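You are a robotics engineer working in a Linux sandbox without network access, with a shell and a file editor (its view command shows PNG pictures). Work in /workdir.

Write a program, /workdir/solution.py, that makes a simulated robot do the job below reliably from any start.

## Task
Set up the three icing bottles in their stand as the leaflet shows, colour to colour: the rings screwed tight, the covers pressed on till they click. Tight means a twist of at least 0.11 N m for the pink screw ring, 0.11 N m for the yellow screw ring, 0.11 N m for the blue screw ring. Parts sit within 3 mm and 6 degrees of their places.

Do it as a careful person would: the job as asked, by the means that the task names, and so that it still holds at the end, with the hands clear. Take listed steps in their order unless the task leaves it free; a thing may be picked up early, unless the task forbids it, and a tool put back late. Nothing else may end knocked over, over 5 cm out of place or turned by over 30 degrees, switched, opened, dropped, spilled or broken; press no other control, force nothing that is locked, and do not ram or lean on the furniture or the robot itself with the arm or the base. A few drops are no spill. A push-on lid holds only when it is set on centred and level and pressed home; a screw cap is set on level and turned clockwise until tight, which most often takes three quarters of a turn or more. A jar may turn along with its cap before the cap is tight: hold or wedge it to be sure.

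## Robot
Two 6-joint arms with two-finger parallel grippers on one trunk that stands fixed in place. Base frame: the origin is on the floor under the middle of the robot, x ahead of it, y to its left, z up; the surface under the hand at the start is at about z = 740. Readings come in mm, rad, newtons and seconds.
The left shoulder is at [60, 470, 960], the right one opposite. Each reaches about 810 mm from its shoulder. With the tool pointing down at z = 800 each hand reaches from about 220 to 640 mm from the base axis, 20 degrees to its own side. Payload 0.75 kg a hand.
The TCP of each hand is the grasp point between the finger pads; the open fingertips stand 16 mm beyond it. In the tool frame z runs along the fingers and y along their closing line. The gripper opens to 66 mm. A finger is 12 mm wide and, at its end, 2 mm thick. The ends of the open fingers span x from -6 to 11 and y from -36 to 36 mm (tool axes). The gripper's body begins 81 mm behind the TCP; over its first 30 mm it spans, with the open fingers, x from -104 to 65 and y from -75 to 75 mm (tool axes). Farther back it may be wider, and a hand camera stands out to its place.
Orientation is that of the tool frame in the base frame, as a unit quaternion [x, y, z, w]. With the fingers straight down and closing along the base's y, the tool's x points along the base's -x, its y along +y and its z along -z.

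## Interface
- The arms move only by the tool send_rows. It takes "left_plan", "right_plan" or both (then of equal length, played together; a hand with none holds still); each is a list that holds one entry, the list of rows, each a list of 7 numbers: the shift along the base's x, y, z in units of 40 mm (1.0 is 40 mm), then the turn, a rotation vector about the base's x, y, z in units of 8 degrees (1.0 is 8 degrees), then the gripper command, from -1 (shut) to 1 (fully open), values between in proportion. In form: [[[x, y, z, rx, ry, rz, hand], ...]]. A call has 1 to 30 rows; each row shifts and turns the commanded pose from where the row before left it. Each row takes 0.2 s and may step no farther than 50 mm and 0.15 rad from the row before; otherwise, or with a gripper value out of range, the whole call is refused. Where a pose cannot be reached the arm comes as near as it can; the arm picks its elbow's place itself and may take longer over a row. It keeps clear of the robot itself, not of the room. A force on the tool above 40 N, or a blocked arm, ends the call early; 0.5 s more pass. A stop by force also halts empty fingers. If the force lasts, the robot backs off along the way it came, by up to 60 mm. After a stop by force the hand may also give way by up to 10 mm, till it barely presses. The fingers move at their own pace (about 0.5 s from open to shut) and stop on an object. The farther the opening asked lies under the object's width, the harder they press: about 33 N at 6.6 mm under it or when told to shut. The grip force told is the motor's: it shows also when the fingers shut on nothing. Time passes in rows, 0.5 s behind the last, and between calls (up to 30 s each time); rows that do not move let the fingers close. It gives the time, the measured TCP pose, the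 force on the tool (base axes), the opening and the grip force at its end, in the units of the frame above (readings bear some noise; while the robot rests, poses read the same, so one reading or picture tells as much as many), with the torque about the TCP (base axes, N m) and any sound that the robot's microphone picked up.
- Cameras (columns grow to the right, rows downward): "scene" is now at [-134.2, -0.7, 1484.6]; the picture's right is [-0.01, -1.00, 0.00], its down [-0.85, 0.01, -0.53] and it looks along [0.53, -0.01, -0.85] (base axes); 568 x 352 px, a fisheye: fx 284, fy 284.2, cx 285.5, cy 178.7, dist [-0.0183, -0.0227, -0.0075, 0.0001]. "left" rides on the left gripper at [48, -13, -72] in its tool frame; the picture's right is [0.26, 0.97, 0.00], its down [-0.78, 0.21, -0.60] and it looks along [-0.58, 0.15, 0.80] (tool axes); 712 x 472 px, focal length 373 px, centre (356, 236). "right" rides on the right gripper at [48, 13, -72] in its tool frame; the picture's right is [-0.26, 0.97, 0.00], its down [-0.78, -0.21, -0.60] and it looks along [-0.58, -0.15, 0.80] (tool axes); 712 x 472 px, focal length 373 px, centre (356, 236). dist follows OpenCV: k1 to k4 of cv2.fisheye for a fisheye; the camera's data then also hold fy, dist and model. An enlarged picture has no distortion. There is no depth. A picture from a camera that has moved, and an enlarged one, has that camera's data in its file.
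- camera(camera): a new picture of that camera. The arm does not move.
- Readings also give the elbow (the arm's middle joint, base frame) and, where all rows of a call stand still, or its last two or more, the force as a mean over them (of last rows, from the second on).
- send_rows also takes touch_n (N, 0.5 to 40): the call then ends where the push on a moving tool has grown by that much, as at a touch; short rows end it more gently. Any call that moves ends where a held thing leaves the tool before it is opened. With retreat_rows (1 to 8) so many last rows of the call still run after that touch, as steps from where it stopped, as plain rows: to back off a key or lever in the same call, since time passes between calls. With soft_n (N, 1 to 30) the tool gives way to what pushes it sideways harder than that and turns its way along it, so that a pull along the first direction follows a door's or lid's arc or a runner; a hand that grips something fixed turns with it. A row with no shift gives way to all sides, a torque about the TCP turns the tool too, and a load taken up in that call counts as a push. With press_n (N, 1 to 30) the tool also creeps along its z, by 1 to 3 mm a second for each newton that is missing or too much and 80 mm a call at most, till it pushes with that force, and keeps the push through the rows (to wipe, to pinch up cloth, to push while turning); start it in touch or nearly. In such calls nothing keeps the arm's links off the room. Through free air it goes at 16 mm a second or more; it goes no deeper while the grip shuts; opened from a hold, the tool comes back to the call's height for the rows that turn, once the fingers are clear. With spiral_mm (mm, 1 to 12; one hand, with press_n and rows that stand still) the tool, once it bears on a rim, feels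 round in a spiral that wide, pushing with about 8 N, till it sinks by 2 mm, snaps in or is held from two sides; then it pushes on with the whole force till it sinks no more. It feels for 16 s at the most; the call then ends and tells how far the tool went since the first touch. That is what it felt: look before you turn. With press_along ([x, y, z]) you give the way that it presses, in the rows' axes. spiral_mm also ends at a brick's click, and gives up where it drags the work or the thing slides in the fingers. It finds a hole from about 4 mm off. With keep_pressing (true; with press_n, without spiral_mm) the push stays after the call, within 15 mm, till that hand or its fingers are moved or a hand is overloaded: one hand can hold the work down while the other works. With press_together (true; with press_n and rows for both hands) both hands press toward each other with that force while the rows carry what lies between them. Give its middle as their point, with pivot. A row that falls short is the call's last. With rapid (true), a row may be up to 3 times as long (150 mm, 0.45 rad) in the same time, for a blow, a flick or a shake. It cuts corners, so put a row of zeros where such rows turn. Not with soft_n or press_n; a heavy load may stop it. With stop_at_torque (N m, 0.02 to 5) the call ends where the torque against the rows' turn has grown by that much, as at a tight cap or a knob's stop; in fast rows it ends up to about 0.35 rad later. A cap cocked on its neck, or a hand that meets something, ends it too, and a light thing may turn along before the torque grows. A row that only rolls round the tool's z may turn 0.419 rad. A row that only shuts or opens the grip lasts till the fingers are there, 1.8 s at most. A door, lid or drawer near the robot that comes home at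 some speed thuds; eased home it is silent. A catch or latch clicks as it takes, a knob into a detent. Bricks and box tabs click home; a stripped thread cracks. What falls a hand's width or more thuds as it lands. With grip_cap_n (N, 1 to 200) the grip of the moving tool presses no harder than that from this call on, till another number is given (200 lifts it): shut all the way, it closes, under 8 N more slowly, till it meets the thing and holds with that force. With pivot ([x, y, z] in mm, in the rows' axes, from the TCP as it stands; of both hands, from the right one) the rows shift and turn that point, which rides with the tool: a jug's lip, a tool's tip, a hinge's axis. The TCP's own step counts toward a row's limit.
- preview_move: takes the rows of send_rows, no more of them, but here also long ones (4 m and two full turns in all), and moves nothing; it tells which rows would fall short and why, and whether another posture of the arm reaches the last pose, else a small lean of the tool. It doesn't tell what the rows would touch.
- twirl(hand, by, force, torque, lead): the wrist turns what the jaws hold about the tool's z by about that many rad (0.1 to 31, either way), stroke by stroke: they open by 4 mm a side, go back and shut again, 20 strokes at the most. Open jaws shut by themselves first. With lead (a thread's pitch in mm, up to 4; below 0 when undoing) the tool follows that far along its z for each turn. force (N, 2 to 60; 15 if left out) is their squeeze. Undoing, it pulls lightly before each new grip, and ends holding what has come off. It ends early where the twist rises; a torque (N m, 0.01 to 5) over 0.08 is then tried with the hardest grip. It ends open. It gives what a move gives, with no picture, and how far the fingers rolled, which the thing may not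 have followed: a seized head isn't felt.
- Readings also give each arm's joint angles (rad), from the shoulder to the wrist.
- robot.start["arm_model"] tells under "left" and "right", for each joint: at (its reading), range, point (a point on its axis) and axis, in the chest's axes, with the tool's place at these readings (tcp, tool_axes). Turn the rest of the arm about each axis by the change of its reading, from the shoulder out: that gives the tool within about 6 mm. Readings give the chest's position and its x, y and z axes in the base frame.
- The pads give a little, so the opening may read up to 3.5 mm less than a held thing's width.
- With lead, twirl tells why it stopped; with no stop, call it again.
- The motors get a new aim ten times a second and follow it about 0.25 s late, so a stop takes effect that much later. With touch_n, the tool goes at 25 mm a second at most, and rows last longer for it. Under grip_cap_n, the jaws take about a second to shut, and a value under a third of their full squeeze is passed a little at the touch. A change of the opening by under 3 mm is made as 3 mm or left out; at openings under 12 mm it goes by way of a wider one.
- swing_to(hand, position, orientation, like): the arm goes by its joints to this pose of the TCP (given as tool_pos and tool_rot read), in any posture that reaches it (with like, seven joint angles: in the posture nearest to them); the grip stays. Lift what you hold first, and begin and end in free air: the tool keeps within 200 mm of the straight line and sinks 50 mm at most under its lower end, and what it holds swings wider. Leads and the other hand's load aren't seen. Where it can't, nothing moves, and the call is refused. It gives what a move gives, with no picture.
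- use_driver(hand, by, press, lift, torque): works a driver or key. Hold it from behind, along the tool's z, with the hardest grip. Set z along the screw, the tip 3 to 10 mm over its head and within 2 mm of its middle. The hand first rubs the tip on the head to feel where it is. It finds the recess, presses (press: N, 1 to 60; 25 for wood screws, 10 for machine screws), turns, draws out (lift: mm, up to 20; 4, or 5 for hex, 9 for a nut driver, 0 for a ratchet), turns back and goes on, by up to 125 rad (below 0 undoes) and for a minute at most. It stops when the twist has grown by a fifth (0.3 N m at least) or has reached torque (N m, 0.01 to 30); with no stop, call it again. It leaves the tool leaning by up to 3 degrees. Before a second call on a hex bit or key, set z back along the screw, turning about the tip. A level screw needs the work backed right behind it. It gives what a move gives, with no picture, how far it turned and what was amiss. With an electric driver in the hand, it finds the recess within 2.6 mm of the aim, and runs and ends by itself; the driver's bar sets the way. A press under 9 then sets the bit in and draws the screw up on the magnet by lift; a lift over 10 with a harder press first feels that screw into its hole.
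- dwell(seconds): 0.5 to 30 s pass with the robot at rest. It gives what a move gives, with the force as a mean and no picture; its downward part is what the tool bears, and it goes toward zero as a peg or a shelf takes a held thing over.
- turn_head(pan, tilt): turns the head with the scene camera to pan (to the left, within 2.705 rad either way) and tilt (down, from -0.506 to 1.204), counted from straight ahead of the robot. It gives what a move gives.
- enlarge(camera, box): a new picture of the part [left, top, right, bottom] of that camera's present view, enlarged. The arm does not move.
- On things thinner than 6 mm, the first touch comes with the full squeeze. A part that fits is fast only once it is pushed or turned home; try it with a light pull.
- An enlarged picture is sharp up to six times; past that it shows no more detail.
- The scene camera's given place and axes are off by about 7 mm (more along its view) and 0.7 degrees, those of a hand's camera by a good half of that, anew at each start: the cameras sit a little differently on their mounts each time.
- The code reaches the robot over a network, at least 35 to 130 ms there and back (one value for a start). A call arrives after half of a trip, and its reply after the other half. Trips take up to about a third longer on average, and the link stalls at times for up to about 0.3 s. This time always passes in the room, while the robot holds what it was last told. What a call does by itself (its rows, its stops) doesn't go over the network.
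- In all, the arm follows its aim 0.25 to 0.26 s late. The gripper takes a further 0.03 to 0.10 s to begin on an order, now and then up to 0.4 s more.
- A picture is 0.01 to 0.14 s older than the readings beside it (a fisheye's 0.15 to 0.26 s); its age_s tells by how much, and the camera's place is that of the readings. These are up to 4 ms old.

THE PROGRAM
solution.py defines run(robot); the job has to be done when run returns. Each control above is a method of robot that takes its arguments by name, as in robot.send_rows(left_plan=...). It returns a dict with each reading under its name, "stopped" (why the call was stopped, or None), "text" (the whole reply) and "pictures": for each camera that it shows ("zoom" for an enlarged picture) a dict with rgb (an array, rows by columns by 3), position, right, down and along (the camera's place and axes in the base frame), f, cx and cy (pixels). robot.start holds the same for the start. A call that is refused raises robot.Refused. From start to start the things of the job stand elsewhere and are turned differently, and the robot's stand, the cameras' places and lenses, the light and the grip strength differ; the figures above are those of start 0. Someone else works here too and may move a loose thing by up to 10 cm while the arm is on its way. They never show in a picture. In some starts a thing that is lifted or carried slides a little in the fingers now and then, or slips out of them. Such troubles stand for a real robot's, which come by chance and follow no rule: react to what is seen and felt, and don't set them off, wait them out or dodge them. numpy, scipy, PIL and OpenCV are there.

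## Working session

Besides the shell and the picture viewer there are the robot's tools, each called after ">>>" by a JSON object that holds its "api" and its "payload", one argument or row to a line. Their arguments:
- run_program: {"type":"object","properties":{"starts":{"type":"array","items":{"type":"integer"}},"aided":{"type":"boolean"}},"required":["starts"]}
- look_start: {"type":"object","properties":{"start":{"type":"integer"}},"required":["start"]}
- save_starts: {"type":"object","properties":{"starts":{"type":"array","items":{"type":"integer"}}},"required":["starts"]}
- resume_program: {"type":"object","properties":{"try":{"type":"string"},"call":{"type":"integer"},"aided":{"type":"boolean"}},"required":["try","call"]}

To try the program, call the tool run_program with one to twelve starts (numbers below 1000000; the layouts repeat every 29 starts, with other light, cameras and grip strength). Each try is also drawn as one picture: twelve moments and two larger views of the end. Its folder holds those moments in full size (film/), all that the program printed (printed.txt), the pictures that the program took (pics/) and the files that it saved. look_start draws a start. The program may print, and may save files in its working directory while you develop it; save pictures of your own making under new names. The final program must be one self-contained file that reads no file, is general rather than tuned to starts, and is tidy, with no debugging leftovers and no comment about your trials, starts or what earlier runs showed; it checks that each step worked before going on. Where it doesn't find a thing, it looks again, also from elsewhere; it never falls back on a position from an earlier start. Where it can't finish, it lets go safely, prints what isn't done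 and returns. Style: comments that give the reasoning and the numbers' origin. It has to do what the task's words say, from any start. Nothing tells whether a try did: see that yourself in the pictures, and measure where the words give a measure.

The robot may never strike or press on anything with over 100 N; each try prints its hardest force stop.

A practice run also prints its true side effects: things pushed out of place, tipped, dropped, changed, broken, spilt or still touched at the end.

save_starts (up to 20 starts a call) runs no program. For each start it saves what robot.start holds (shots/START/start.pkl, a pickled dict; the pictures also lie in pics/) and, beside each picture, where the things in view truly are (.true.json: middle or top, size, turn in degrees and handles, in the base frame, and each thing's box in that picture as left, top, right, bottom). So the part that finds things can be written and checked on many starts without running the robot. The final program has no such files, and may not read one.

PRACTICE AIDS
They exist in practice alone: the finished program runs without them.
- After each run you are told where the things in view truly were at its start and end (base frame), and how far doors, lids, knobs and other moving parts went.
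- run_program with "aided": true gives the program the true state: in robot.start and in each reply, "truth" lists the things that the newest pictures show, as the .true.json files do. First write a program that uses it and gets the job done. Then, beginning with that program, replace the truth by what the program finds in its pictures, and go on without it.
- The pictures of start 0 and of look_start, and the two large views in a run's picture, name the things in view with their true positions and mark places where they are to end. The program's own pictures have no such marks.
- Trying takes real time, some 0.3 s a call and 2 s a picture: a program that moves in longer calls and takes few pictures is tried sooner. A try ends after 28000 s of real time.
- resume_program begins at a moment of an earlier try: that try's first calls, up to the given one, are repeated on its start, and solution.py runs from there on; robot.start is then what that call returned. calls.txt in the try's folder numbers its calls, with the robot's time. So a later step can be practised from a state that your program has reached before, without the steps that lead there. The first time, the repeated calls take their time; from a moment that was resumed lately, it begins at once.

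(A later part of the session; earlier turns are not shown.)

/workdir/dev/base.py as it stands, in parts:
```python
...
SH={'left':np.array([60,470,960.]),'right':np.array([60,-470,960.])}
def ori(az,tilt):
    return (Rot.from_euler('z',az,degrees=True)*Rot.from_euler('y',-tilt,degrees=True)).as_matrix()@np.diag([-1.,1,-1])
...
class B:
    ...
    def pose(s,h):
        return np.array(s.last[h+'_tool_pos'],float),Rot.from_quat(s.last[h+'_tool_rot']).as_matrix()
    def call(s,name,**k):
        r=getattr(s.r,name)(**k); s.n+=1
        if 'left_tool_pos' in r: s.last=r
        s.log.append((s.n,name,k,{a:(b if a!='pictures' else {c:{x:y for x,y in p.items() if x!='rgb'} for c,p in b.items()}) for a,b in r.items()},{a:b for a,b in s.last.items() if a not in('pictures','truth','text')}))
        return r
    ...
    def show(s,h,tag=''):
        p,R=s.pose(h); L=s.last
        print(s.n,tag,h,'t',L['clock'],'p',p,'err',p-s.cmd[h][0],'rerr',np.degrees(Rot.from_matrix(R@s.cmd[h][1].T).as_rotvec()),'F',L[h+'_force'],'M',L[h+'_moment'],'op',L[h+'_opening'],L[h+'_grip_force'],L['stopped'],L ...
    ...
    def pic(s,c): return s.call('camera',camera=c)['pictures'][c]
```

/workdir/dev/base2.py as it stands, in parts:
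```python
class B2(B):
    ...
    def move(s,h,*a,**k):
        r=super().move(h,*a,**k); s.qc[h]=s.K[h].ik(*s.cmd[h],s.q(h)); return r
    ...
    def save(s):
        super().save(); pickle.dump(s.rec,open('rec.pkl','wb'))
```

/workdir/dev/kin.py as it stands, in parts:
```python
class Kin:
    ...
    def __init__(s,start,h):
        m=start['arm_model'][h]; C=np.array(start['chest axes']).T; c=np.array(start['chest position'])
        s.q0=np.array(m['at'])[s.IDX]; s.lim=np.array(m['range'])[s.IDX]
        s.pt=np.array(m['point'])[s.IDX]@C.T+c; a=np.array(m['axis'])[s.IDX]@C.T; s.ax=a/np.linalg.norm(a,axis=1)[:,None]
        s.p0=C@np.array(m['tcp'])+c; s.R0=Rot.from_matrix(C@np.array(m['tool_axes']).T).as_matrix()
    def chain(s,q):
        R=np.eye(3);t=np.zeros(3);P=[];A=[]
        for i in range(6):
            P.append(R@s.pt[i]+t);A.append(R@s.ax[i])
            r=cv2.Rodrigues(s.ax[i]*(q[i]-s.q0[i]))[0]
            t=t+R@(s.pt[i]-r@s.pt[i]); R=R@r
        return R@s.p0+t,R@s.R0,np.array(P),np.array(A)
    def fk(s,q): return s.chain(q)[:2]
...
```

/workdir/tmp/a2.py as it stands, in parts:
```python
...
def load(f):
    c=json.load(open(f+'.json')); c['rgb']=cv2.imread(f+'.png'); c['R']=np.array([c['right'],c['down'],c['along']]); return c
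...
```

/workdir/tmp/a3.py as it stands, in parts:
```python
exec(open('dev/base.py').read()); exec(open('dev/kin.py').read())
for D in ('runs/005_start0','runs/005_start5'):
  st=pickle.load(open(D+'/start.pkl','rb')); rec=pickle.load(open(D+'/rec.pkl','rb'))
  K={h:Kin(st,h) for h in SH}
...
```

View /workdir/tmp/m.png

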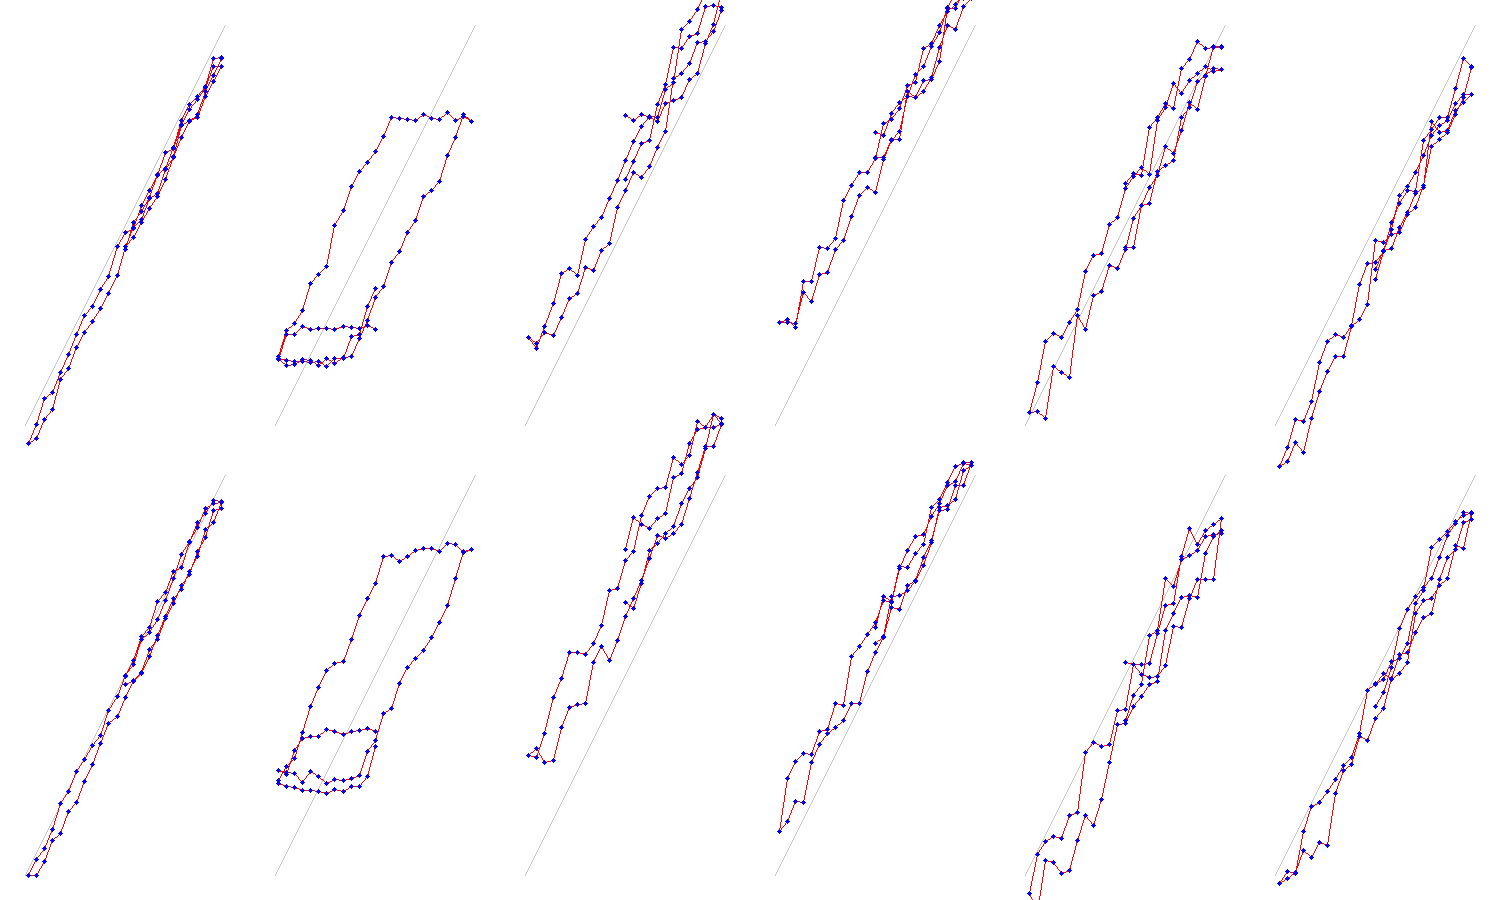

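```bash
cd /workdir; cat > tmp/sfm.py <<'E'
import sys
exec(open('dev/base.py').read()); exec(open('dev/kin.py').read())
from scipy.optimize import least_squares
import scipy.sparse as sp, scipy.sparse.linalg as spl
D=sys.argv[1]
st=pickle.load(open(D+'/start.pkl','rb')); rec=[r for r in pickle.load(open(D+'/rec.pkl','rb')) if 'png' in r]
ims=[cv2.imdecode(np.frombuffer(r.pop('png'),np.uint8),1) for r in rec]
mask={}
for h in SH:
    m=np.percentile([cv2.cvtColor(i,6) for i,r in zip(ims,rec) if r['h']==h],85,axis=0)
    mask[h]=(cv2.erode((m>0.45*np.median(m)).astype(np.uint8),np.ones((11,11)))*255)
sift=cv2.SIFT_create(1500,contrastThreshold=0.015,enable_precise_upscale=True)
kp=[];de=[]
for i,r in zip(ims,rec):
    k,d=sift.detectAndCompute(cv2.cvtColor(i,6),mask[r['h']]); kp.append(np.array([x.pt for x in k])); de.append(d)
N=len(rec)
C=np.array([r['cam']['position'] for r in rec]); R=np.array([Rot.from_matrix(np.array([r['cam'][k] for k in('right','down','along')])).as_matrix() for r in rec]); F=np.array([r['cam']['f'] for r in rec])
xn=[(k-[355.5,235.5])/f for k,f in zip(kp,F)]
par={}
def find(a):
    while par.setdefault(a,a)!=a: par[a]=par[par[a]]; a=par[a]
    return a
bf=cv2.BFMatcher()
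for i in range(N):
    dist=np.linalg.norm(C-C[i],axis=1)+200*np.array([Rot.from_matrix(R[i]@R[j].T).magnitude() for j in range(N)])
    js=[j for j in np.argsort(dist)[1:] if not(rec[j]['tag']!='rand' and j%4)][:22]
    for j in js:
        m=[a for a,b in bf.knnMatch(de[i],de[j],k=2) if a.distance<.7*b.distance]
        if len(m)<15: continue
        a=np.array([x.queryIdx for x in m]);b=np.array([x.trainIdx for x in m])
        Fm,inl=cv2.findFundamentalMat(kp[i][a],kp[j][b],cv2.USAC_ACCURATE,1.0)
        if inl is None or inl.sum()<12: continue
        for u,v in zip(a[inl.ravel()>0],b[inl.ravel()>0]): par[find((i,u))]=find((j,v))
tr={}
for a in list(par): tr.setdefault(find(a),[]).append(a)
obs=[];P=[]
for t in tr.values():
    cnt=np.bincount([a for a,b in t]); t=[x for x in t if cnt[x[0]]==1]
    if len(t)<4: continue
    d=np.array([R[a].T@np.r_[xn[a][b],1] for a,b in t]); d/=np.linalg.norm(d,axis=1)[:,None]
    if np.min(d@d.T)>np.cos(.2): continue
    A=np.eye(3)-d[:,:,None]*d[:,None,:]; p=np.linalg.solve(A.sum(0),np.einsum('nij,nj->i',A,C[[a for a,b in t]]))
    if not(300<p[0]<950 and 690<p[2]<1100): continue
    if np.min(np.einsum('ni,ni->n',p-C[[a for a,b in t]],d))<60: continue
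    for a,b in t: obs.append((a,len(P),*xn[a][b]))
    P.append(p)
P=np.array(P); obs=np.array(obs); ci=obs[:,0].astype(int); pi=obs[:,1].astype(int); uv=obs[:,2:]
print(N,len(P),len(obs))
C0=C.copy();R0=R.copy()
for it in range(45):
    X=np.einsum('nij,nj->ni',R[ci],P[pi]-C[ci]); z=np.maximum(X[:,2],20)
    e=(X[:,:2]/z[:,None]-uv)*373
    s=max(.5,20*.8**it); w=1/(1+(e**2).sum(1)/s**2); w=np.sqrt(w)
    Jx=np.zeros((len(e),2,3)); Jx[:,0,0]=Jx[:,1,1]=373/z; Jx[:,:,2]=-373*X[:,:2]/z[:,None]**2
    Jp=Jx@R[ci]; Jr=np.cross(X[:,None,:],Jx)
    V=np.concatenate([Jr,-Jp,Jp],2)*w[:,None,None]
    col=np.concatenate([ci[:,None]*6+np.arange(6),6*N+pi[:,None]*3+np.arange(3)],1)
    J=sp.csr_matrix((V.ravel(),(np.repeat(np.arange(2*len(e)),9),np.repeat(col,2,0).ravel())),shape=(2*len(e),6*N+3*len(P)))
    lam=np.r_[np.tile([100]*3+[.003]*3,N),np.full(3*len(P),1e-3)]
    pr=np.r_[np.c_[Rot.from_matrix(R@R0.transpose(0,2,1)).as_rotvec(),C-C0].ravel(),np.zeros(3*len(P))]
    H=(J.T@J+sp.diags(lam)).tocsc(); g=-J.T@(e*w[:,None]).ravel()-lam*pr
    Hpp=H[6*N:,6*N:].tobsr((3,3)); Hi=sp.bsr_matrix((np.linalg.inv(Hpp.data),Hpp.indices,Hpp.indptr)); Hcp=H[:6*N,6*N:]
    S=(H[:6*N,:6*N]-Hcp@Hi@Hcp.T).toarray(); dc=np.linalg.solve(S,g[:6*N]-Hcp@(Hi@g[6*N:])); dp=Hi@(g[6*N:]-Hcp.T@dc)
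    dc=dc.reshape(N,6); R=Rot.from_rotvec(dc[:,:3]).as_matrix()@R; C=C+dc[:,3:]; P=P+dp.reshape(-1,3)
r=np.linalg.norm(e,axis=1); print('med',np.median(r),(r<1).mean())
good=np.bincount(ci[r<1],minlength=N); print(good)
cov=np.linalg.inv(S)
pickle.dump(dict(rec=rec,C=C,R=R,P=P,good=good,ims=ims,S=S,pg=np.bincount(pi[r<1],minlength=len(P))),open(D+'/sfm.pkl','wb'))
E
time python3 tmp/sfm.py runs/005_start0 & python3 tmp/sfm.py runs/005_start5; wait
```

```text
106 995 8816
med 0.40585326206788763 0.6563067150635209
[ 49  39  18  16  18  39  50  40  44  19  13  16  22  32  42  34  51  17  49  29  45  51  54  54  49  37  47 113 129  75 112 124 101 132  43  85 142  89 113
 137  93  30  64 139 132  60  52 121  44  84 113  61  64  47  43  19   8  14  52  41  48  43  11   7  10   6  12  44  59  47  10  43  38  49  54  46  53  42
  42  49  35  11  46  84  64  74 106  80  52  83  42  78  71  57  62  78   5  40  49  59  24  42   8  46  57  70]
106 1088 9052
med 0.34823871026268205 0.6844896155545735
[ 24  35  20  18  24  36  35  38  21  16  18  16  17  20  41  34  39  19  44  37  43  37  45  43  45  37  34 142 147  91 127 142  81 156  56  69 142  98  91
 156  97  18  79 141 167  69  37 137  53  62 122  66  56  37  42  18  23  20  38  35  29  19  17  17  18  20  17  37  43  41  17  36  38  36  35  33  36  32
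  34  49  30  11  70 147  94 111 120 107  57  53  83 109  94  81  94 105   5  82  73  81  24  51  14  80  97  68]
real	0m32.337s
user	0m31.367s
sys	0m0.610s
```

```bash
cd /workdir; cat > tmp/a4.py <<'E'
import sys
exec(open('dev/base.py').read()); exec(open('dev/kin.py').read())
from scipy.optimize import least_squares
D=sys.argv[1]
st=pickle.load(open(D+'/start.pkl','rb')); d=pickle.load(open(D+'/sfm.pkl','rb')); rec=d['rec']
K={h:Kin(st,h) for h in SH}
cov=np.linalg.inv(d['S'])*.25
def grav(k,q):
    p,R,P,A=k.chain(q)
    ms=[((P[1]+P[2])/2,.8,1),((P[2]+P[4])/2,.75,2),(P[4]+60*R[:,2],.8,5)]
    t=np.zeros(6)
    for c,m,last in ms:
        for j in range(last+1): t[j]+=np.dot(A[j],np.cross(c-P[j],[0,0,-9.81*m]))/1000
    return t
for h in SH:
  idx=[i for i,r in enumerate(rec) if r['h']==h and d['good'][i]>25]
  k=K[h]
  ii=(np.array(idx)[:,None]*6+np.arange(6)).ravel()
  Cv=cov[np.ix_(ii,ii)]+np.diag(np.tile([.003**2]*3+[.7**2]*3,len(idx)))
  Wm=np.linalg.inv(np.linalg.cholesky(Cv))
  r0=rec[idx[0]]; p,R=r0['pose']; Rc=np.array([r0['cam'][a] for a in('right','down','along')]); mp=R.T@(r0['cam']['position']-p); mR=Rot.from_matrix(Rc@R).as_matrix()
  print(h,mp,mR.round(3).tolist(),r0['cam']['f'])
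  G=np.array([grav(k,rec[i]['qr']) for i in idx])
  def res(x,use,raw=False):
    x=x*use; out=[]
    Rw=Rot.from_rotvec(x[0:3]).as_matrix()
    for n,i in enumerate(idx):
        r=rec[i]; q=r['qr']+x[7:13]+x[19:25]*G[n]+x[25:31]*(r['qr']-k.q0)+x[31:37]*np.tanh(G[n]/.02)
        p,R=k.fk(q); c=p+R@(mp+x[13:16]); Rc=Rot.from_rotvec(x[16:19]).as_matrix()@mR@R.T
        c=Rw@(c-[500,0,800])*(1+x[6])+[500,0,800]+x[3:6]; Rc=Rc@Rw.T
        out.append(np.r_[Rot.from_matrix(Rc@d['R'][i].T).as_rotvec(),c-d['C'][i]])
    out=np.array(out)
    if raw: return out
    return np.r_[Wm@out.ravel(),x/np.r_[[.1]*3,[30]*3,.05,[.1]*6,[5]*3,[.01]*3,[.05]*6,[.03]*6,[.01]*6]]
  for name,use in (('sim+mount',np.r_[[1]*7,[0]*6,[1]*6,[0]*18]),('offs',np.r_[[1]*19,[0]*18]),('offs+flex',np.r_[[1]*25,[0]*12]),('all',np.ones(37))):
    s=least_squares(res,np.zeros(37),args=(use,),x_scale='jac'); x=s.x*use; o=res(x,use,True)
    print(' ',name,'chi',round(2*s.cost/len(ii),2),'rms rot deg',np.degrees(o[:,:3].std(0)),'pos',o[:,3:].std(0))
    print('     world',np.degrees(x[:3]),x[3:6],x[6]*100,'off',np.degrees(x[7:13]),'mount',x[13:16],np.degrees(x[16:19]),'\n     flex',np.degrees(x[19:25]),'gain',x[25:31]*100,'bl',np.degrees(x[31:]))
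  if len(sys.argv)>2:
    for n,i in enumerate(idx): print(rec[i]['tag'],d['good'][i],np.degrees(o[n,:3]),o[n,3:])
E
python3 tmp/a4.py runs/005_start0 ; python3 tmp/a4.py runs/005_start5
```

```text
left [ 48.95 -12.15 -72.39] [[0.255, 0.967, -0.001], [-0.776, 0.204, -0.596], [-0.576, 0.153, 0.803]] 372.8
  sim+mount chi 6.99 rms rot deg [0.72 0.45 0.36] pos [2.03 3.6  5.26]
     world [ 0.35 -0.83  1.06] [-5.75  6.3   3.82] -3.4003010758366656 off [-0.  0.  0.  0.  0. -0.] mount [-2.55  3.24  5.07] [ 0.78  0.39 -3.27] 
     flex [0. 0. 0. 0. 0. 0.] gain [0. 0. 0. 0. 0. 0.] bl [0. 0. 0. 0. 0. 0.]
  offs chi 5.69 rms rot deg [0.7  0.41 0.29] pos [2.03 3.27 5.25]
     world [ 0.23 -0.02  1.15] [-7.75  2.89  3.  ] -3.130787821553735 off [ 0.25 -0.59  0.64 -1.48 -0.4  -2.11] mount [-3.41  2.07  6.92] [ 0.6  -0.76 -0.57] 
     flex [-0.  0.  0.  0.  0. -0.] gain [-0. -0.  0.  0.  0. -0.] bl [ 0. -0.  0.  0.  0.  0.]
  offs+flex chi 5.66 rms rot deg [0.68 0.41 0.3 ] pos [2.07 3.24 5.21]
     world [ 0.18 -0.01  1.14] [-7.14  2.18  3.16] -3.0413945385565038 off [ 0.28 -1.16  0.94 -1.51 -0.36 -2.06] mount [-3.45  2.27  7.96] [ 0.61 -0.78 -0.59] 
     flex [-0.    0.05 -0.04  0.51  0.89 -0.  ] gain [0. 0. 0. 0. 0. 0.] bl [0. 0. 0. 0. 0. 0.]
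  all chi 5.56 rms rot deg [0.64 0.36 0.27] pos [2.14 3.04 5.08]
     world [ 0.15 -0.12  1.22] [-7.7   2.62  6.65] -2.493659525998072 off [ 0.24  0.68  0.48 -1.6  -0.34 -2.03] mount [-3.77  2.31  8.25] [ 0.46 -0.73 -0.55] 
     flex [-0.   -0.12 -0.02  3.71  1.57  0.  ] gain [-0.68  1.26  0.38  2.76  1.75 -0.01] bl [0.   0.01 0.   0.05 0.23 0.  ]
right [ 46.82  12.42 -72.52] [[-0.256, 0.967, -0.002], [-0.776, -0.207, -0.596], [-0.577, -0.151, 0.803]] 372.8
  sim+mount chi 1.27 rms rot deg [0.23 0.27 0.12] pos [0.53 0.89 1.31]
     world [-0.16  1.05  2.83] [-5.    2.43  4.8 ] -2.369856480065704 off [ 0.  0. -0.  0. -0. -0.] mount [ 3.47  4.02 -1.  ] [ 0.27  2.56 -3.27] 
     flex [0. 0. 0. 0. 0. 0.] gain [0. 0. 0. 0. 0. 0.] bl [0. 0. 0. 0. 0. 0.]
  offs chi 0.36 rms rot deg [0.15 0.13 0.06] pos [0.56 0.73 0.97]
     world [0.5  1.14 1.85] [ 2.04 -0.83  9.07] -2.056401854742866 off [ 1.09  0.36  0.09 -1.16  0.1   4.64] mount [ 4.01  0.01 -1.  ] [ 0.05 -0.22 -0.23] 
     flex [-0. -0. -0.  0.  0.  0.] gain [-0. -0. -0.  0. -0. -0.] bl [ 0.  0. -0. -0. -0. -0.]
  offs+flex chi 0.34 rms rot deg [0.16 0.12 0.06] pos [0.54 0.74 0.93]
     world [0.48 1.14 1.85] [ 2.19 -0.66  8.88] -1.9284383797273263 off [ 1.08  0.53 -0.78 -1.15  0.07  4.64] mount [ 3.75  0.07 -1.1 ] [ 0.06 -0.23 -0.24] 
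     flex [ 0.   -0.03  0.29 -0.01 -0.4  -0.03] gain [-0. -0. -0.  0. -0. -0.] bl [ 0.  0. -0. -0. -0. -0.]
  all chi 0.33 rms rot deg [0.15 0.12 0.06] pos [0.55 0.74 0.84]
     world [0.51 1.13 1.83] [ 1.65 -1.2   8.87] -2.038872875340674 off [ 1.09 -0.29 -1.27 -1.19  0.02  4.63] mount [ 3.7   0.11 -1.21] [ 0.01 -0.22 -0.23] 
     flex [-0.    0.15  0.39  0.53 -1.47 -0.01] gain [-0.04 -1.25  0.25  0.13 -0.64 -0.01] bl [ 0.   -0.   -0.01 -0.04 -0.03 -0.03]
left [ 47.78 -12.68 -72.79] [[0.256, 0.967, 0.001], [-0.776, 0.206, -0.597], [-0.577, 0.152, 0.803]] 372.8
  sim+mount chi 4.35 rms rot deg [0.66 0.41 0.31] pos [0.84 1.79 2.26]
     world [ 0.32 -0.23  0.26] [-7.28  4.42  5.67] -3.075250638738967 off [ 0. -0. -0.  0.  0. -0.] mount [-1.81 -0.74  1.94] [-0.06 -1.58 -0.32] 
     flex [-0. -0.  0.  0.  0.  0.] gain [-0. -0.  0.  0. -0. -0.] bl [-0.  0.  0. -0.  0.  0.]
  offs chi 0.58 rms rot deg [0.25 0.17 0.11] pos [0.77 1.43 1.86]
     world [-0.38  0.15  0.71] [-4.32 -0.27  6.33] -2.200320432311663 off [ 0.63 -0.01 -0.07 -2.34  0.99  1.73] mount [-1.47  0.31  2.43] [-0.08 -0.06 -0.02] 
     flex [ 0. -0.  0.  0. -0.  0.] gain [-0. -0.  0.  0. -0. -0.] bl [-0.  0.  0. -0.  0.  0.]
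  offs+flex chi 0.57 rms rot deg [0.25 0.17 0.11] pos [0.73 1.44 1.81]
     world [-0.36  0.13  0.71] [-4.15 -0.43  6.23] -2.1133979531464755 off [ 0.63  0.18 -0.8  -2.34  0.93  1.73] mount [-1.62  0.33  2.23] [-0.08 -0.03 -0.  ] 
     flex [-0.   -0.03  0.25  0.03 -0.38 -0.01] gain [-0. -0.  0.  0. -0. -0.] bl [-0.  0.  0. -0.  0.  0.]
  all chi 0.56 rms rot deg [0.26 0.17 0.12] pos [0.71 1.4  1.79]
     world [-0.36  0.15  0.71] [-3.35 -1.34  4.12] -1.9528712899684104 off [ 0.64 -0.43  0.01 -2.36  0.91  1.7 ] mount [-1.89  0.43  1.85] [-0.04 -0.02  0.01] 
     flex [ 0.    0.02  0.1   0.25 -0.7  -0.01] gain [ 0.05 -0.77 -0.62 -0.84 -0.63 -0.09] bl [-0.   -0.    0.   -0.11 -0.04 -0.01]
right [ 48.97  11.85 -72.2 ] [[-0.255, 0.967, 0.002], [-0.775, -0.204, -0.598], [-0.578, -0.154, 0.801]] 372.8
  sim+mount chi 0.96 rms rot deg [0.2  0.17 0.16] pos [0.57 0.75 0.73]
     world [-1.11  0.04  1.67] [-5.15 -6.25  4.79] -2.840073330959951 off [ 0. -0. -0.  0.  0.  0.] mount [-0.98  6.38  1.61] [-0.13  2.96 -3.37] 
     flex [0. 0. 0. 0. 0. 0.] gain [0. 0. 0. 0. 0. 0.] bl [0. 0. 0. 0. 0. 0.]
  offs chi 0.22 rms rot deg [0.1  0.11 0.07] pos [0.49 0.58 0.63]
     world [-0.43 -0.89  1.57] [ 1.4  -3.06 10.49] -2.1149213546388403 off [0.27 0.41 0.28 0.01 0.8  4.62] mount [-0.69  2.52  0.7 ] [-0.02  0.04  0.01] 
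     flex [-0. -0.  0. -0. -0.  0.] gain [-0. -0.  0.  0.  0. -0.] bl [-0.  0.  0. -0. -0. -0.]
  offs+flex chi 0.22 rms rot deg [0.1  0.11 0.07] pos [0.49 0.55 0.6 ]
     world [-0.42 -0.9   1.57] [ 1.63 -2.81 10.37] -2.126432892092024 off [ 0.27  0.13  0.69 -0.    0.84  4.61] mount [-0.54  2.49  0.81] [-0.02  0.04  0.01] 
     flex [ 0.    0.03 -0.12  0.23  0.16 -0.  ] gain [-0. -0.  0.  0.  0. -0.] bl [-0.  0.  0. -0. -0. -0.]
  all chi 0.21 rms rot deg [0.09 0.11 0.06] pos [0.48 0.56 0.59]
     world [-0.42 -0.89  1.58] [ 0.72 -3.93 12.07] -2.4900256254745257 off [ 0.24  0.43 -0.09  0.01  0.94  4.62] mount [-0.39  2.59  1.29] [0.01 0.04 0.01] 
     flex [-0.   -0.01  0.08  0.38  0.67 -0.  ] gain [0.17 0.89 0.73 0.02 0.42 0.07] bl [ 0.    0.   -0.   -0.01 -0.04 -0.  ]
```

```bash
cd /workdir; cat > dev/e4.py <<'E'
def run(robot):
    b=B2(robot)
    def zoom(h,P,size,name):
        c=b.pic(h); X=np.array([c['right'],c['down'],c['along']])@(np.array(P)-c['position'])
        u,v=c['cx']+c['f']*X[:2]/X[2]; H,W=c['rgb'].shape[:2]
        u=np.clip(u,size/2,W-size/2); v=np.clip(v,size/2,H-size/2)
        z=b.call('enlarge',camera=h,box=[int(u-size/2),int(v-size/2),int(u+size/2),int(v+size/2)])['pictures']['zoom']
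        pickle.dump((c,z,b.last),open(name+'.pkl','wb'))
    def aim(h,P,dist,tilt,az):
        R=ori(az,tilt); sg=1 if h=='right' else -1
        p=np.array(P)-R@(np.array([48,13*sg,-72])+dist*np.array([-.46,-.12*sg,.88]))
        b.move(h,b.cmd[h][0]*[1,1,0]+[0,0,max(880,p[2])]); b.move(h,p*[1,1,0]+[0,0,max(880,p[2])],R); b.move(h,p,hold=2); b.show(h)
    b.move('left',[300,330,950],ori(-20,0))
    for name,P,t,az in (('silver',[473,-243,771],30,29),('black',[473,-173,771],30,35),('gold',[473,-103,771],30,41),('ring',[548,-243,767],35,25),('cover',[623,-173,772],35,28)):
        aim('right',P,170,t,az); zoom('right',P,140,name)
    aim('right',[548,-173,767],170,0,31); zoom('right',[548,-173,767],140,'ring2')
    aim('right',[473,-243,771],170,0,29); zoom('right',[473,-243,771],140,'silver2')
    for name,P,t,az in (('coupler',[490,419,762],35,-7),('coupler2',[490,419,762],0,-7),('neck',[605,407,822],40,-7),('neck2',[605,407,822],5,-7),('pocket',[536,186,780],0,-30)):
        aim('left',P,160,t,az); zoom('left',P,150,name)
    b.move('left',[350,350,950],ori(-20,0))
    b.call('turn_head',pan=0,tilt=0.9)
    b.move('right',[400,-150,900],ori(0,0))
    for i,(az,g) in enumerate(((0,1),(90,1),(0,-1),(0,0))):
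        b.move('right',[330,-60,1000],ori(az,0),g=g,hold=4); b.show('right')
        zoom('right',b.pose('right')[0],300,f'tips{i}')
        zoom('scene',b.pose('right')[0]+[0,0,40],100,f'grip{i}')
    b.save()
E
cat dev/base.py dev/kin.py dev/base2.py dev/e4.py > solution.py
```

```text
(no output)
```

>>> {"api": "run_program", "payload": {
  "starts": [5],
  "aided": true
}}

```text
start 5: the program ran to its end; ended at 75 s after 84 calls; force stops 0; side effects: none; picture: runs/006_start5/film.png
truly, at the start (base frame, mm): bottle stand middle [501.0, 119.0, 760.0], turned -88.0 degrees; pink icing bottle middle [633.0, 426.0, 795.0], turned -81.0 degrees; silver nozzle middle [473.0, -243.0, 771.0], turned -90.0 degrees; yellow icing bottle middle [643.0, 357.0, 795.0], turned -81.0 degrees; gold nozzle middle [473.0, -103.0, 771.0], turned -90.0 degrees; blue icing bottle middle [622.0, 495.0, 795.0], turned -81.0 degrees; black nozzle middle [473.0, -173.0, 771.0], turned -90.0 degrees; pink screw ring middle [548.0, -103.0, 767.0], turned 90.0 degrees; pink nozzle cover middle [623.0, -173.0, 772.0], turned 90.0 degrees; yellow screw ring middle [548.0, -173.0, 767.0], turned 90.0 degrees; yellow nozzle cover middle [623.0, -243.0, 772.0], turned 90.0 degrees; blue screw ring middle [548.0, -243.0, 767.0], turned 90.0 degrees; blue nozzle cover middle [623.0, -103.0, 772.0], turned 90.0 degrees; nozzle board middle [548.0, -173.0, 747.0], turned -90.0 degrees; teal t-shirt middle [629.0, -505.0, 775.0], its own corners (two of the hem, then the upper outer ends) [[710.0, -510.0, 742.0], [634.0, -528.0, 741.0], [613.0, -407.0, 741.0], [690.0, -578.0, 743.0]], the middle of its top edge [537.0, -453.0, 742.0], 17% lying open
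truly, at the end (base frame, mm): bottle stand middle [501.0, 119.0, 760.0], turned -88.0 degrees; pink icing bottle middle [633.0, 426.0, 795.0], turned -81.0 degrees; yellow icing bottle middle [643.0, 357.0, 795.0], turned -81.0 degrees; gold nozzle middle [473.0, -103.0, 771.0], turned -90.0 degrees; white coupler middle [530.0, 340.0, 759.0], turned -81.0 degrees; black nozzle middle [473.0, -173.0, 771.0], turned -90.0 degrees; pink screw ring middle [548.0, -103.0, 767.0], turned 90.0 degrees; pink nozzle cover middle [623.0, -173.0, 772.0], turned 90.0 degrees; yellow screw ring middle [548.0, -173.0, 767.0], turned 90.0 degrees; yellow nozzle cover middle [623.0, -243.0, 772.0], turned 90.0 degrees; blue screw ring middle [548.0, -243.0, 767.0], turned 90.0 degrees; blue nozzle cover middle [623.0, -103.0, 772.0], turned 90.0 degrees; bottle board middle [578.0, 418.0, 747.0], turned -81.0 degrees; nozzle board middle [548.0, -173.0, 747.0], turned -90.0 degrees; red tea towel middle [567.0, 646.0, 763.0], its own corners [[450.0, 716.0, 775.0], [475.0, 564.0, 793.0], [669.0, 574.0, 779.0], [686.0, 711.0, 756.0]], 21% lying open; blue washing tub middle [568.0, 642.0, 772.0], turned -90.0 degrees
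4  right t 7.8 p [ 411.2 -268.1  829. ] err [-1.4  -0.08  5.9 ] rerr [ 0.63 -0.26  0.28] F [1.4, 0.9, 2.3] M [-0.07, 0.1, 0.05] op 66.0 0.0 None 
9  right t 11.6 p [ 414.8 -205.8  828.1] err [-0.75 -1.61  5.  ] rerr [ 0.65 -0.58  0.19] F [1.4, -0.1, 2.4] M [-0.13, 0.11, -0.04] op 66.0 0.1 None 
14  right t 15.3 p [ 418.6 -141.3  827.4] err [-0.52 -1.27  4.3 ] rerr [ 0.45 -0.19  0.21] F [1.3, -0.7, 1.9] M [-0.05, 0.12, -0.05] op 66.0 0.0 None 
19  right t 19.7 p [ 481.4 -265.3  817.7] err [-0.71  0.26  4.46] rerr [ 0.37 -0.26  0.55] F [1.3, 0.5, 2.5] M [-0.09, 0.12, 0.04] op 66.0 0.0 None 
24  right t 24.1 p [ 557.5 -201.9  820.9] err [-0.88 -2.92  2.66] rerr [ 0.54 -0.28  0.18] F [1.0, 0.4, 1.9] M [-0.06, 0.13, 0.01] op 66.0 0.0 None 
29  right t 28.8 p [ 517.6 -185.2  846.2] err [-0.7  -2.99  1.6 ] rerr [ 0.61 -0.07 -0.15] F [0.9, 1.5, 1.6] M [-0.1, 0.09, 0.04] op 66.0 0.0 None 
34  right t 32.7 p [ 441.5 -250.4  853. ] err [-1.5   0.77  4.4 ] rerr [ 0.53 -0.22  0.18] F [0.4, 0.8, 2.5] M [-0.07, 0.15, 0.01] op 66.0 0.1 None 
39  left t 37.0 p [429.7 417.9 852.3] err [ 0.44 -2.31 48.63] rerr [-0.66 -0.45 -0.54] F [0.5, 0.2, 2.2] M [-0.03, 0.13, -0.04] op 66.0 0.1 None 
44  left t 41.6 p [463.9 413.9 878.5] err [ 0.06 -2.07 47.7 ] rerr [-0.49 -0.43 -0.11] F [1.2, -0.3, 3.2] M [0.0, 0.15, 0.0] op 66.0 0.2 None 
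49  left t 45.9 p [540.9 408.7 906.2] err [ 0.01  0.07 47.95] rerr [-0.48 -0.29 -0.12] F [1.8, -0.8, 2.5] M [0.05, 0.14, -0.04] op 66.0 0.1 None 
54  left t 50.1 p [568.9 403.7 929.9] err [-4.08 -0.98 41.59] rerr [-0.48  0.32 -0.02] F [-7.4, 1.1, -0.9] M [-0.05, -0.18, -0.01] op 66.0 0.0 None 
59  left t 54.7 p [509.9 192.9 893.8] err [-0.83 -0.53 45.  ] rerr [-0.52  0.26  0.2 ] F [1.5, -0.6, 2.3] M [0.05, 0.09, 0.01] op 66.0 0.0 None 
65  right t 62.8 p [331.3 -62.4 999.9] err [ 1.3 -2.4 -0.1] rerr [-0.23 -0.46 -0.11] F [-4.5, -5.3, -2.5] M [0.09, -0.09, -0.01] op 66.0 0.0 None 
70  right t 67.5 p [ 328.6  -60.3 1000.9] err [-1.4 -0.3  0.9] rerr [0.24 0.73 0.  ] F [-2.3, -2.5, -0.5] M [-0.11, -0.01, -0.02] op 66.0 0.1 None 
75  right t 72.0 p [330.9 -60.8 996.1] err [ 0.9 -0.8 -3.9] rerr [-0.46 -0.23 -0.11] F [2.4, 2.6, 1.9] M [-0.1, 0.09, 0.01] op 0.0 22.8 None 
80  right t 74.1 p [330.4 -61.1 996.5] err [ 0.4 -1.1 -3.5] rerr [-0.57 -0.23 -0.11] F [-3.3, -3.6, -1.7] M [0.09, -0.08, -0.04] op 33.0 0.0 None
```

```bash
cd /workdir; python3 - <<'E'
import pickle
log=pickle.load(open('runs/006_start5/log.pkl','rb'))
for n,name,k,r,last in log:
    if n in (1,37,38,39): print(n,name,len(k['left_plan'][0]),[round(x*40,1) for x in k['left_plan'][0][0][:3]],r['stopped'],r['left_tool_pos'],r['left_joint angles'],[l for l in r['text'].split('\n') if not l.startswith(('left_','right_','chest','head'))])
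E
cat > tmp/a5.py <<'E'
import pickle,cv2,numpy as np,sys
ims=[]
for n in sys.argv[3:]:
    c,z,l=pickle.load(open(sys.argv[1]+'/'+n+'.pkl','rb')); im=z['rgb'][...,::-1]
    im=np.clip(im*1.3,0,255).astype(np.uint8); print(n,im.shape,z['f']); im=cv2.resize(im,(500,500),interpolation=cv2.INTER_AREA); ims.append(im)
c=int(sys.argv[2])
while len(ims)%c: ims.append(ims[0]*0)
cv2.imwrite('tmp/m.png',np.vstack([np.hstack(ims[i:i+c]) for i in range(0,len(ims),c)]))
E
python3 tmp/a5.py runs/006_start5 4 silver black gold silver2 ring ring2 cover pocket coupler coupler2 neck neck2
```

```text
1 send_rows 9 [-4.5, 25.9, -5.2] None [300.2, 328.5, 953.7] [0.524, -0.185, 0.0, 2.14, 0.014, 1.201, 0.171] ['clock: 2.4', "left joints allow a turn about the tool's z of: [3.142, -2.793]"]
37 send_rows 3 [0.0, 0.0, -23.3] None [301.1, 329.1, 892.4] [0.52, -0.093, 0.0, 2.274, 0.017, 0.951, 0.164] ['clock: 34.1', "left joints allow a turn about the tool's z of: [3.142, -2.793]"]
38 send_rows 6 [21.5, 15.0, 0.0] None [428.3, 417.8, 890.7] [0.133, -0.059, 0.0, 2.402, 0.084, 0.183, -0.079] ['clock: 35.9', "left joints allow a turn about the tool's z of: [2.967, -3.142]"]
39 send_rows 5 [0.0, 0.0, -25.4] None [429.7, 417.9, 852.3] [0.138, 0.063, 0.0, 2.44, 0.208, 0.023, -0.197] ['clock: 37.0', "left hand out of reach, approached as far as the arm can: row 2 (row 2: the arm can't take that pose from this posture; short by 12.0 mm and 0.0 rad)", "left joints allow a turn about the tool's z of: [3.665, -5.061]"]
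silver (472, 712, 3) 1256.8
black (472, 712, 3) 1256.8
gold (472, 712, 3) 1256.8
silver2 (472, 712, 3) 1256.8
ring (472, 712, 3) 1256.8
ring2 (472, 712, 3) 1256.8
cover (472, 712, 3) 1256.8
pocket (472, 712, 3) 1173.0
coupler (472, 712, 3) 1173.0
coupler2 (472, 712, 3) 1173.0
neck (472, 712, 3) 1173.0
neck2 (472, 712, 3) 1173.0
```

View /workdir/tmp/m.png

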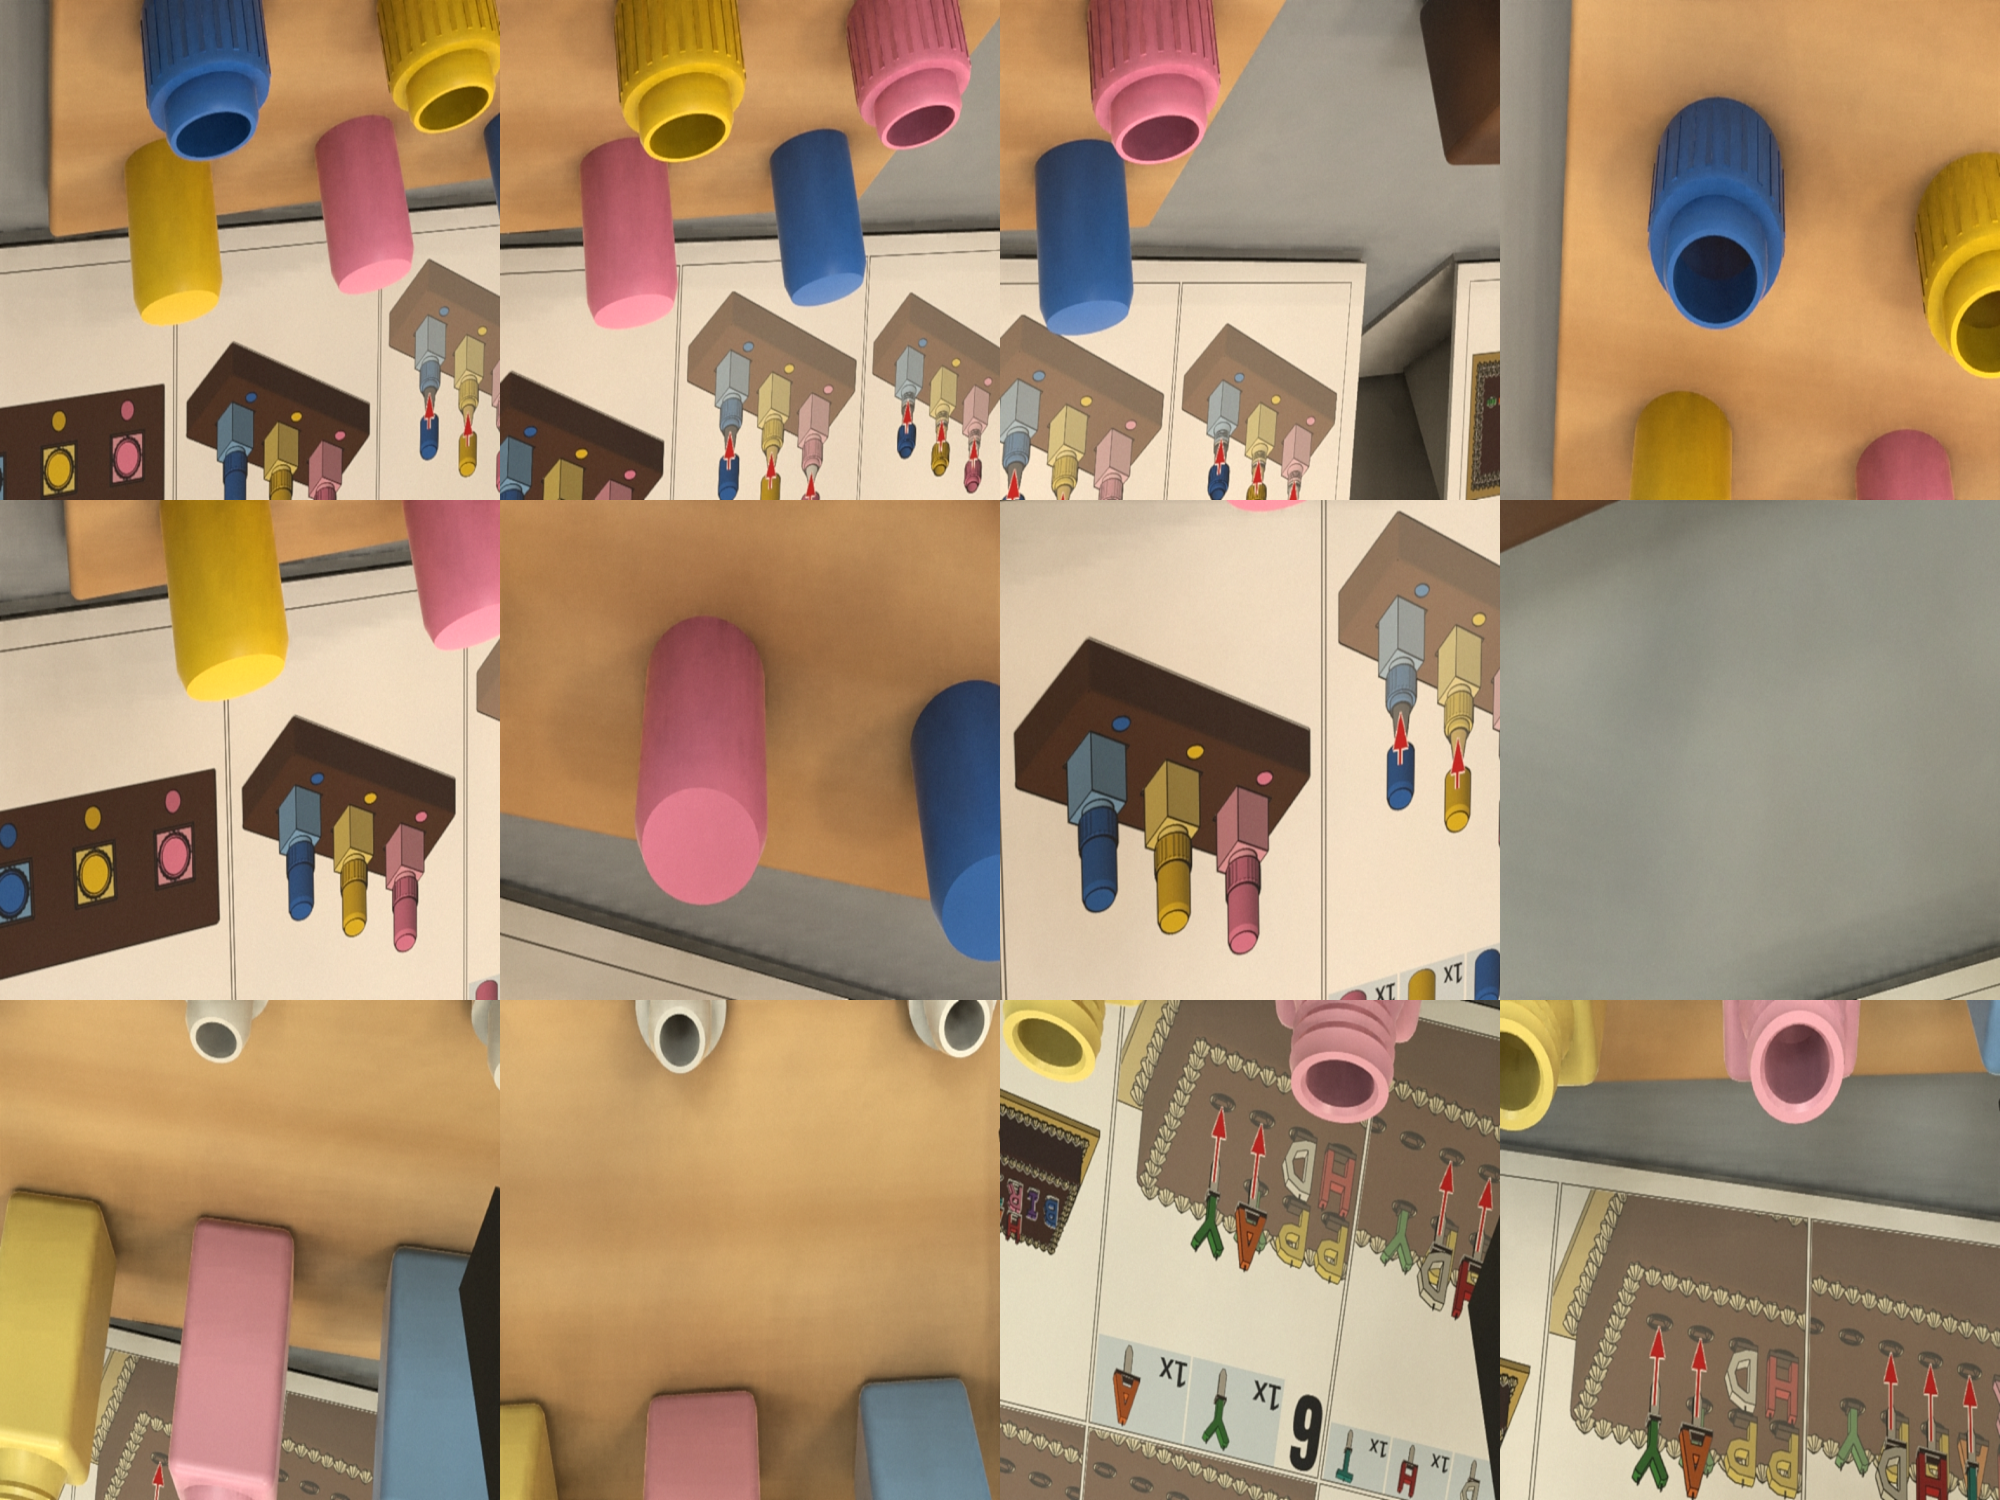

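```bash
cd /workdir; sed -i "s/u,v=c\['cx'\]+c\['f'\]\*X\[:2\]\/X\[2\]/u,v=np.array([c['cx'],c['cy']])+c['f']*X[:2]\/X[2]/" dev/e4.py
python3 - <<'E'
s=open('/workdir/dev/e4.py').read()
s=s.replace("(('coupler',[490,419,762],35,-7),('coupler2',[490,419,762],0,-7),('neck',[605,407,822],40,-7),('neck2',[605,407,822],5,-7),('pocket',[536,186,780],0,-30))","(('coupler',[519,409,762],22,-7),('coupler2',[519,409,762],0,-7),('neck',[633,426,822],36,-7),('neck2',[633,426,822],8,-7),('pocket',[498,199,780],0,-30))")
s=s.replace("aim('right',P,170,t,az); zoom('right',P,140,name)","aim('right',P,160,t-4,az); zoom('right',P,120,name)")
open('/workdir/dev/e4.py','w').write(s)
E
cat dev/base.py dev/kin.py dev/base2.py dev/e4.py > solution.py
```

```text
(no output)
```

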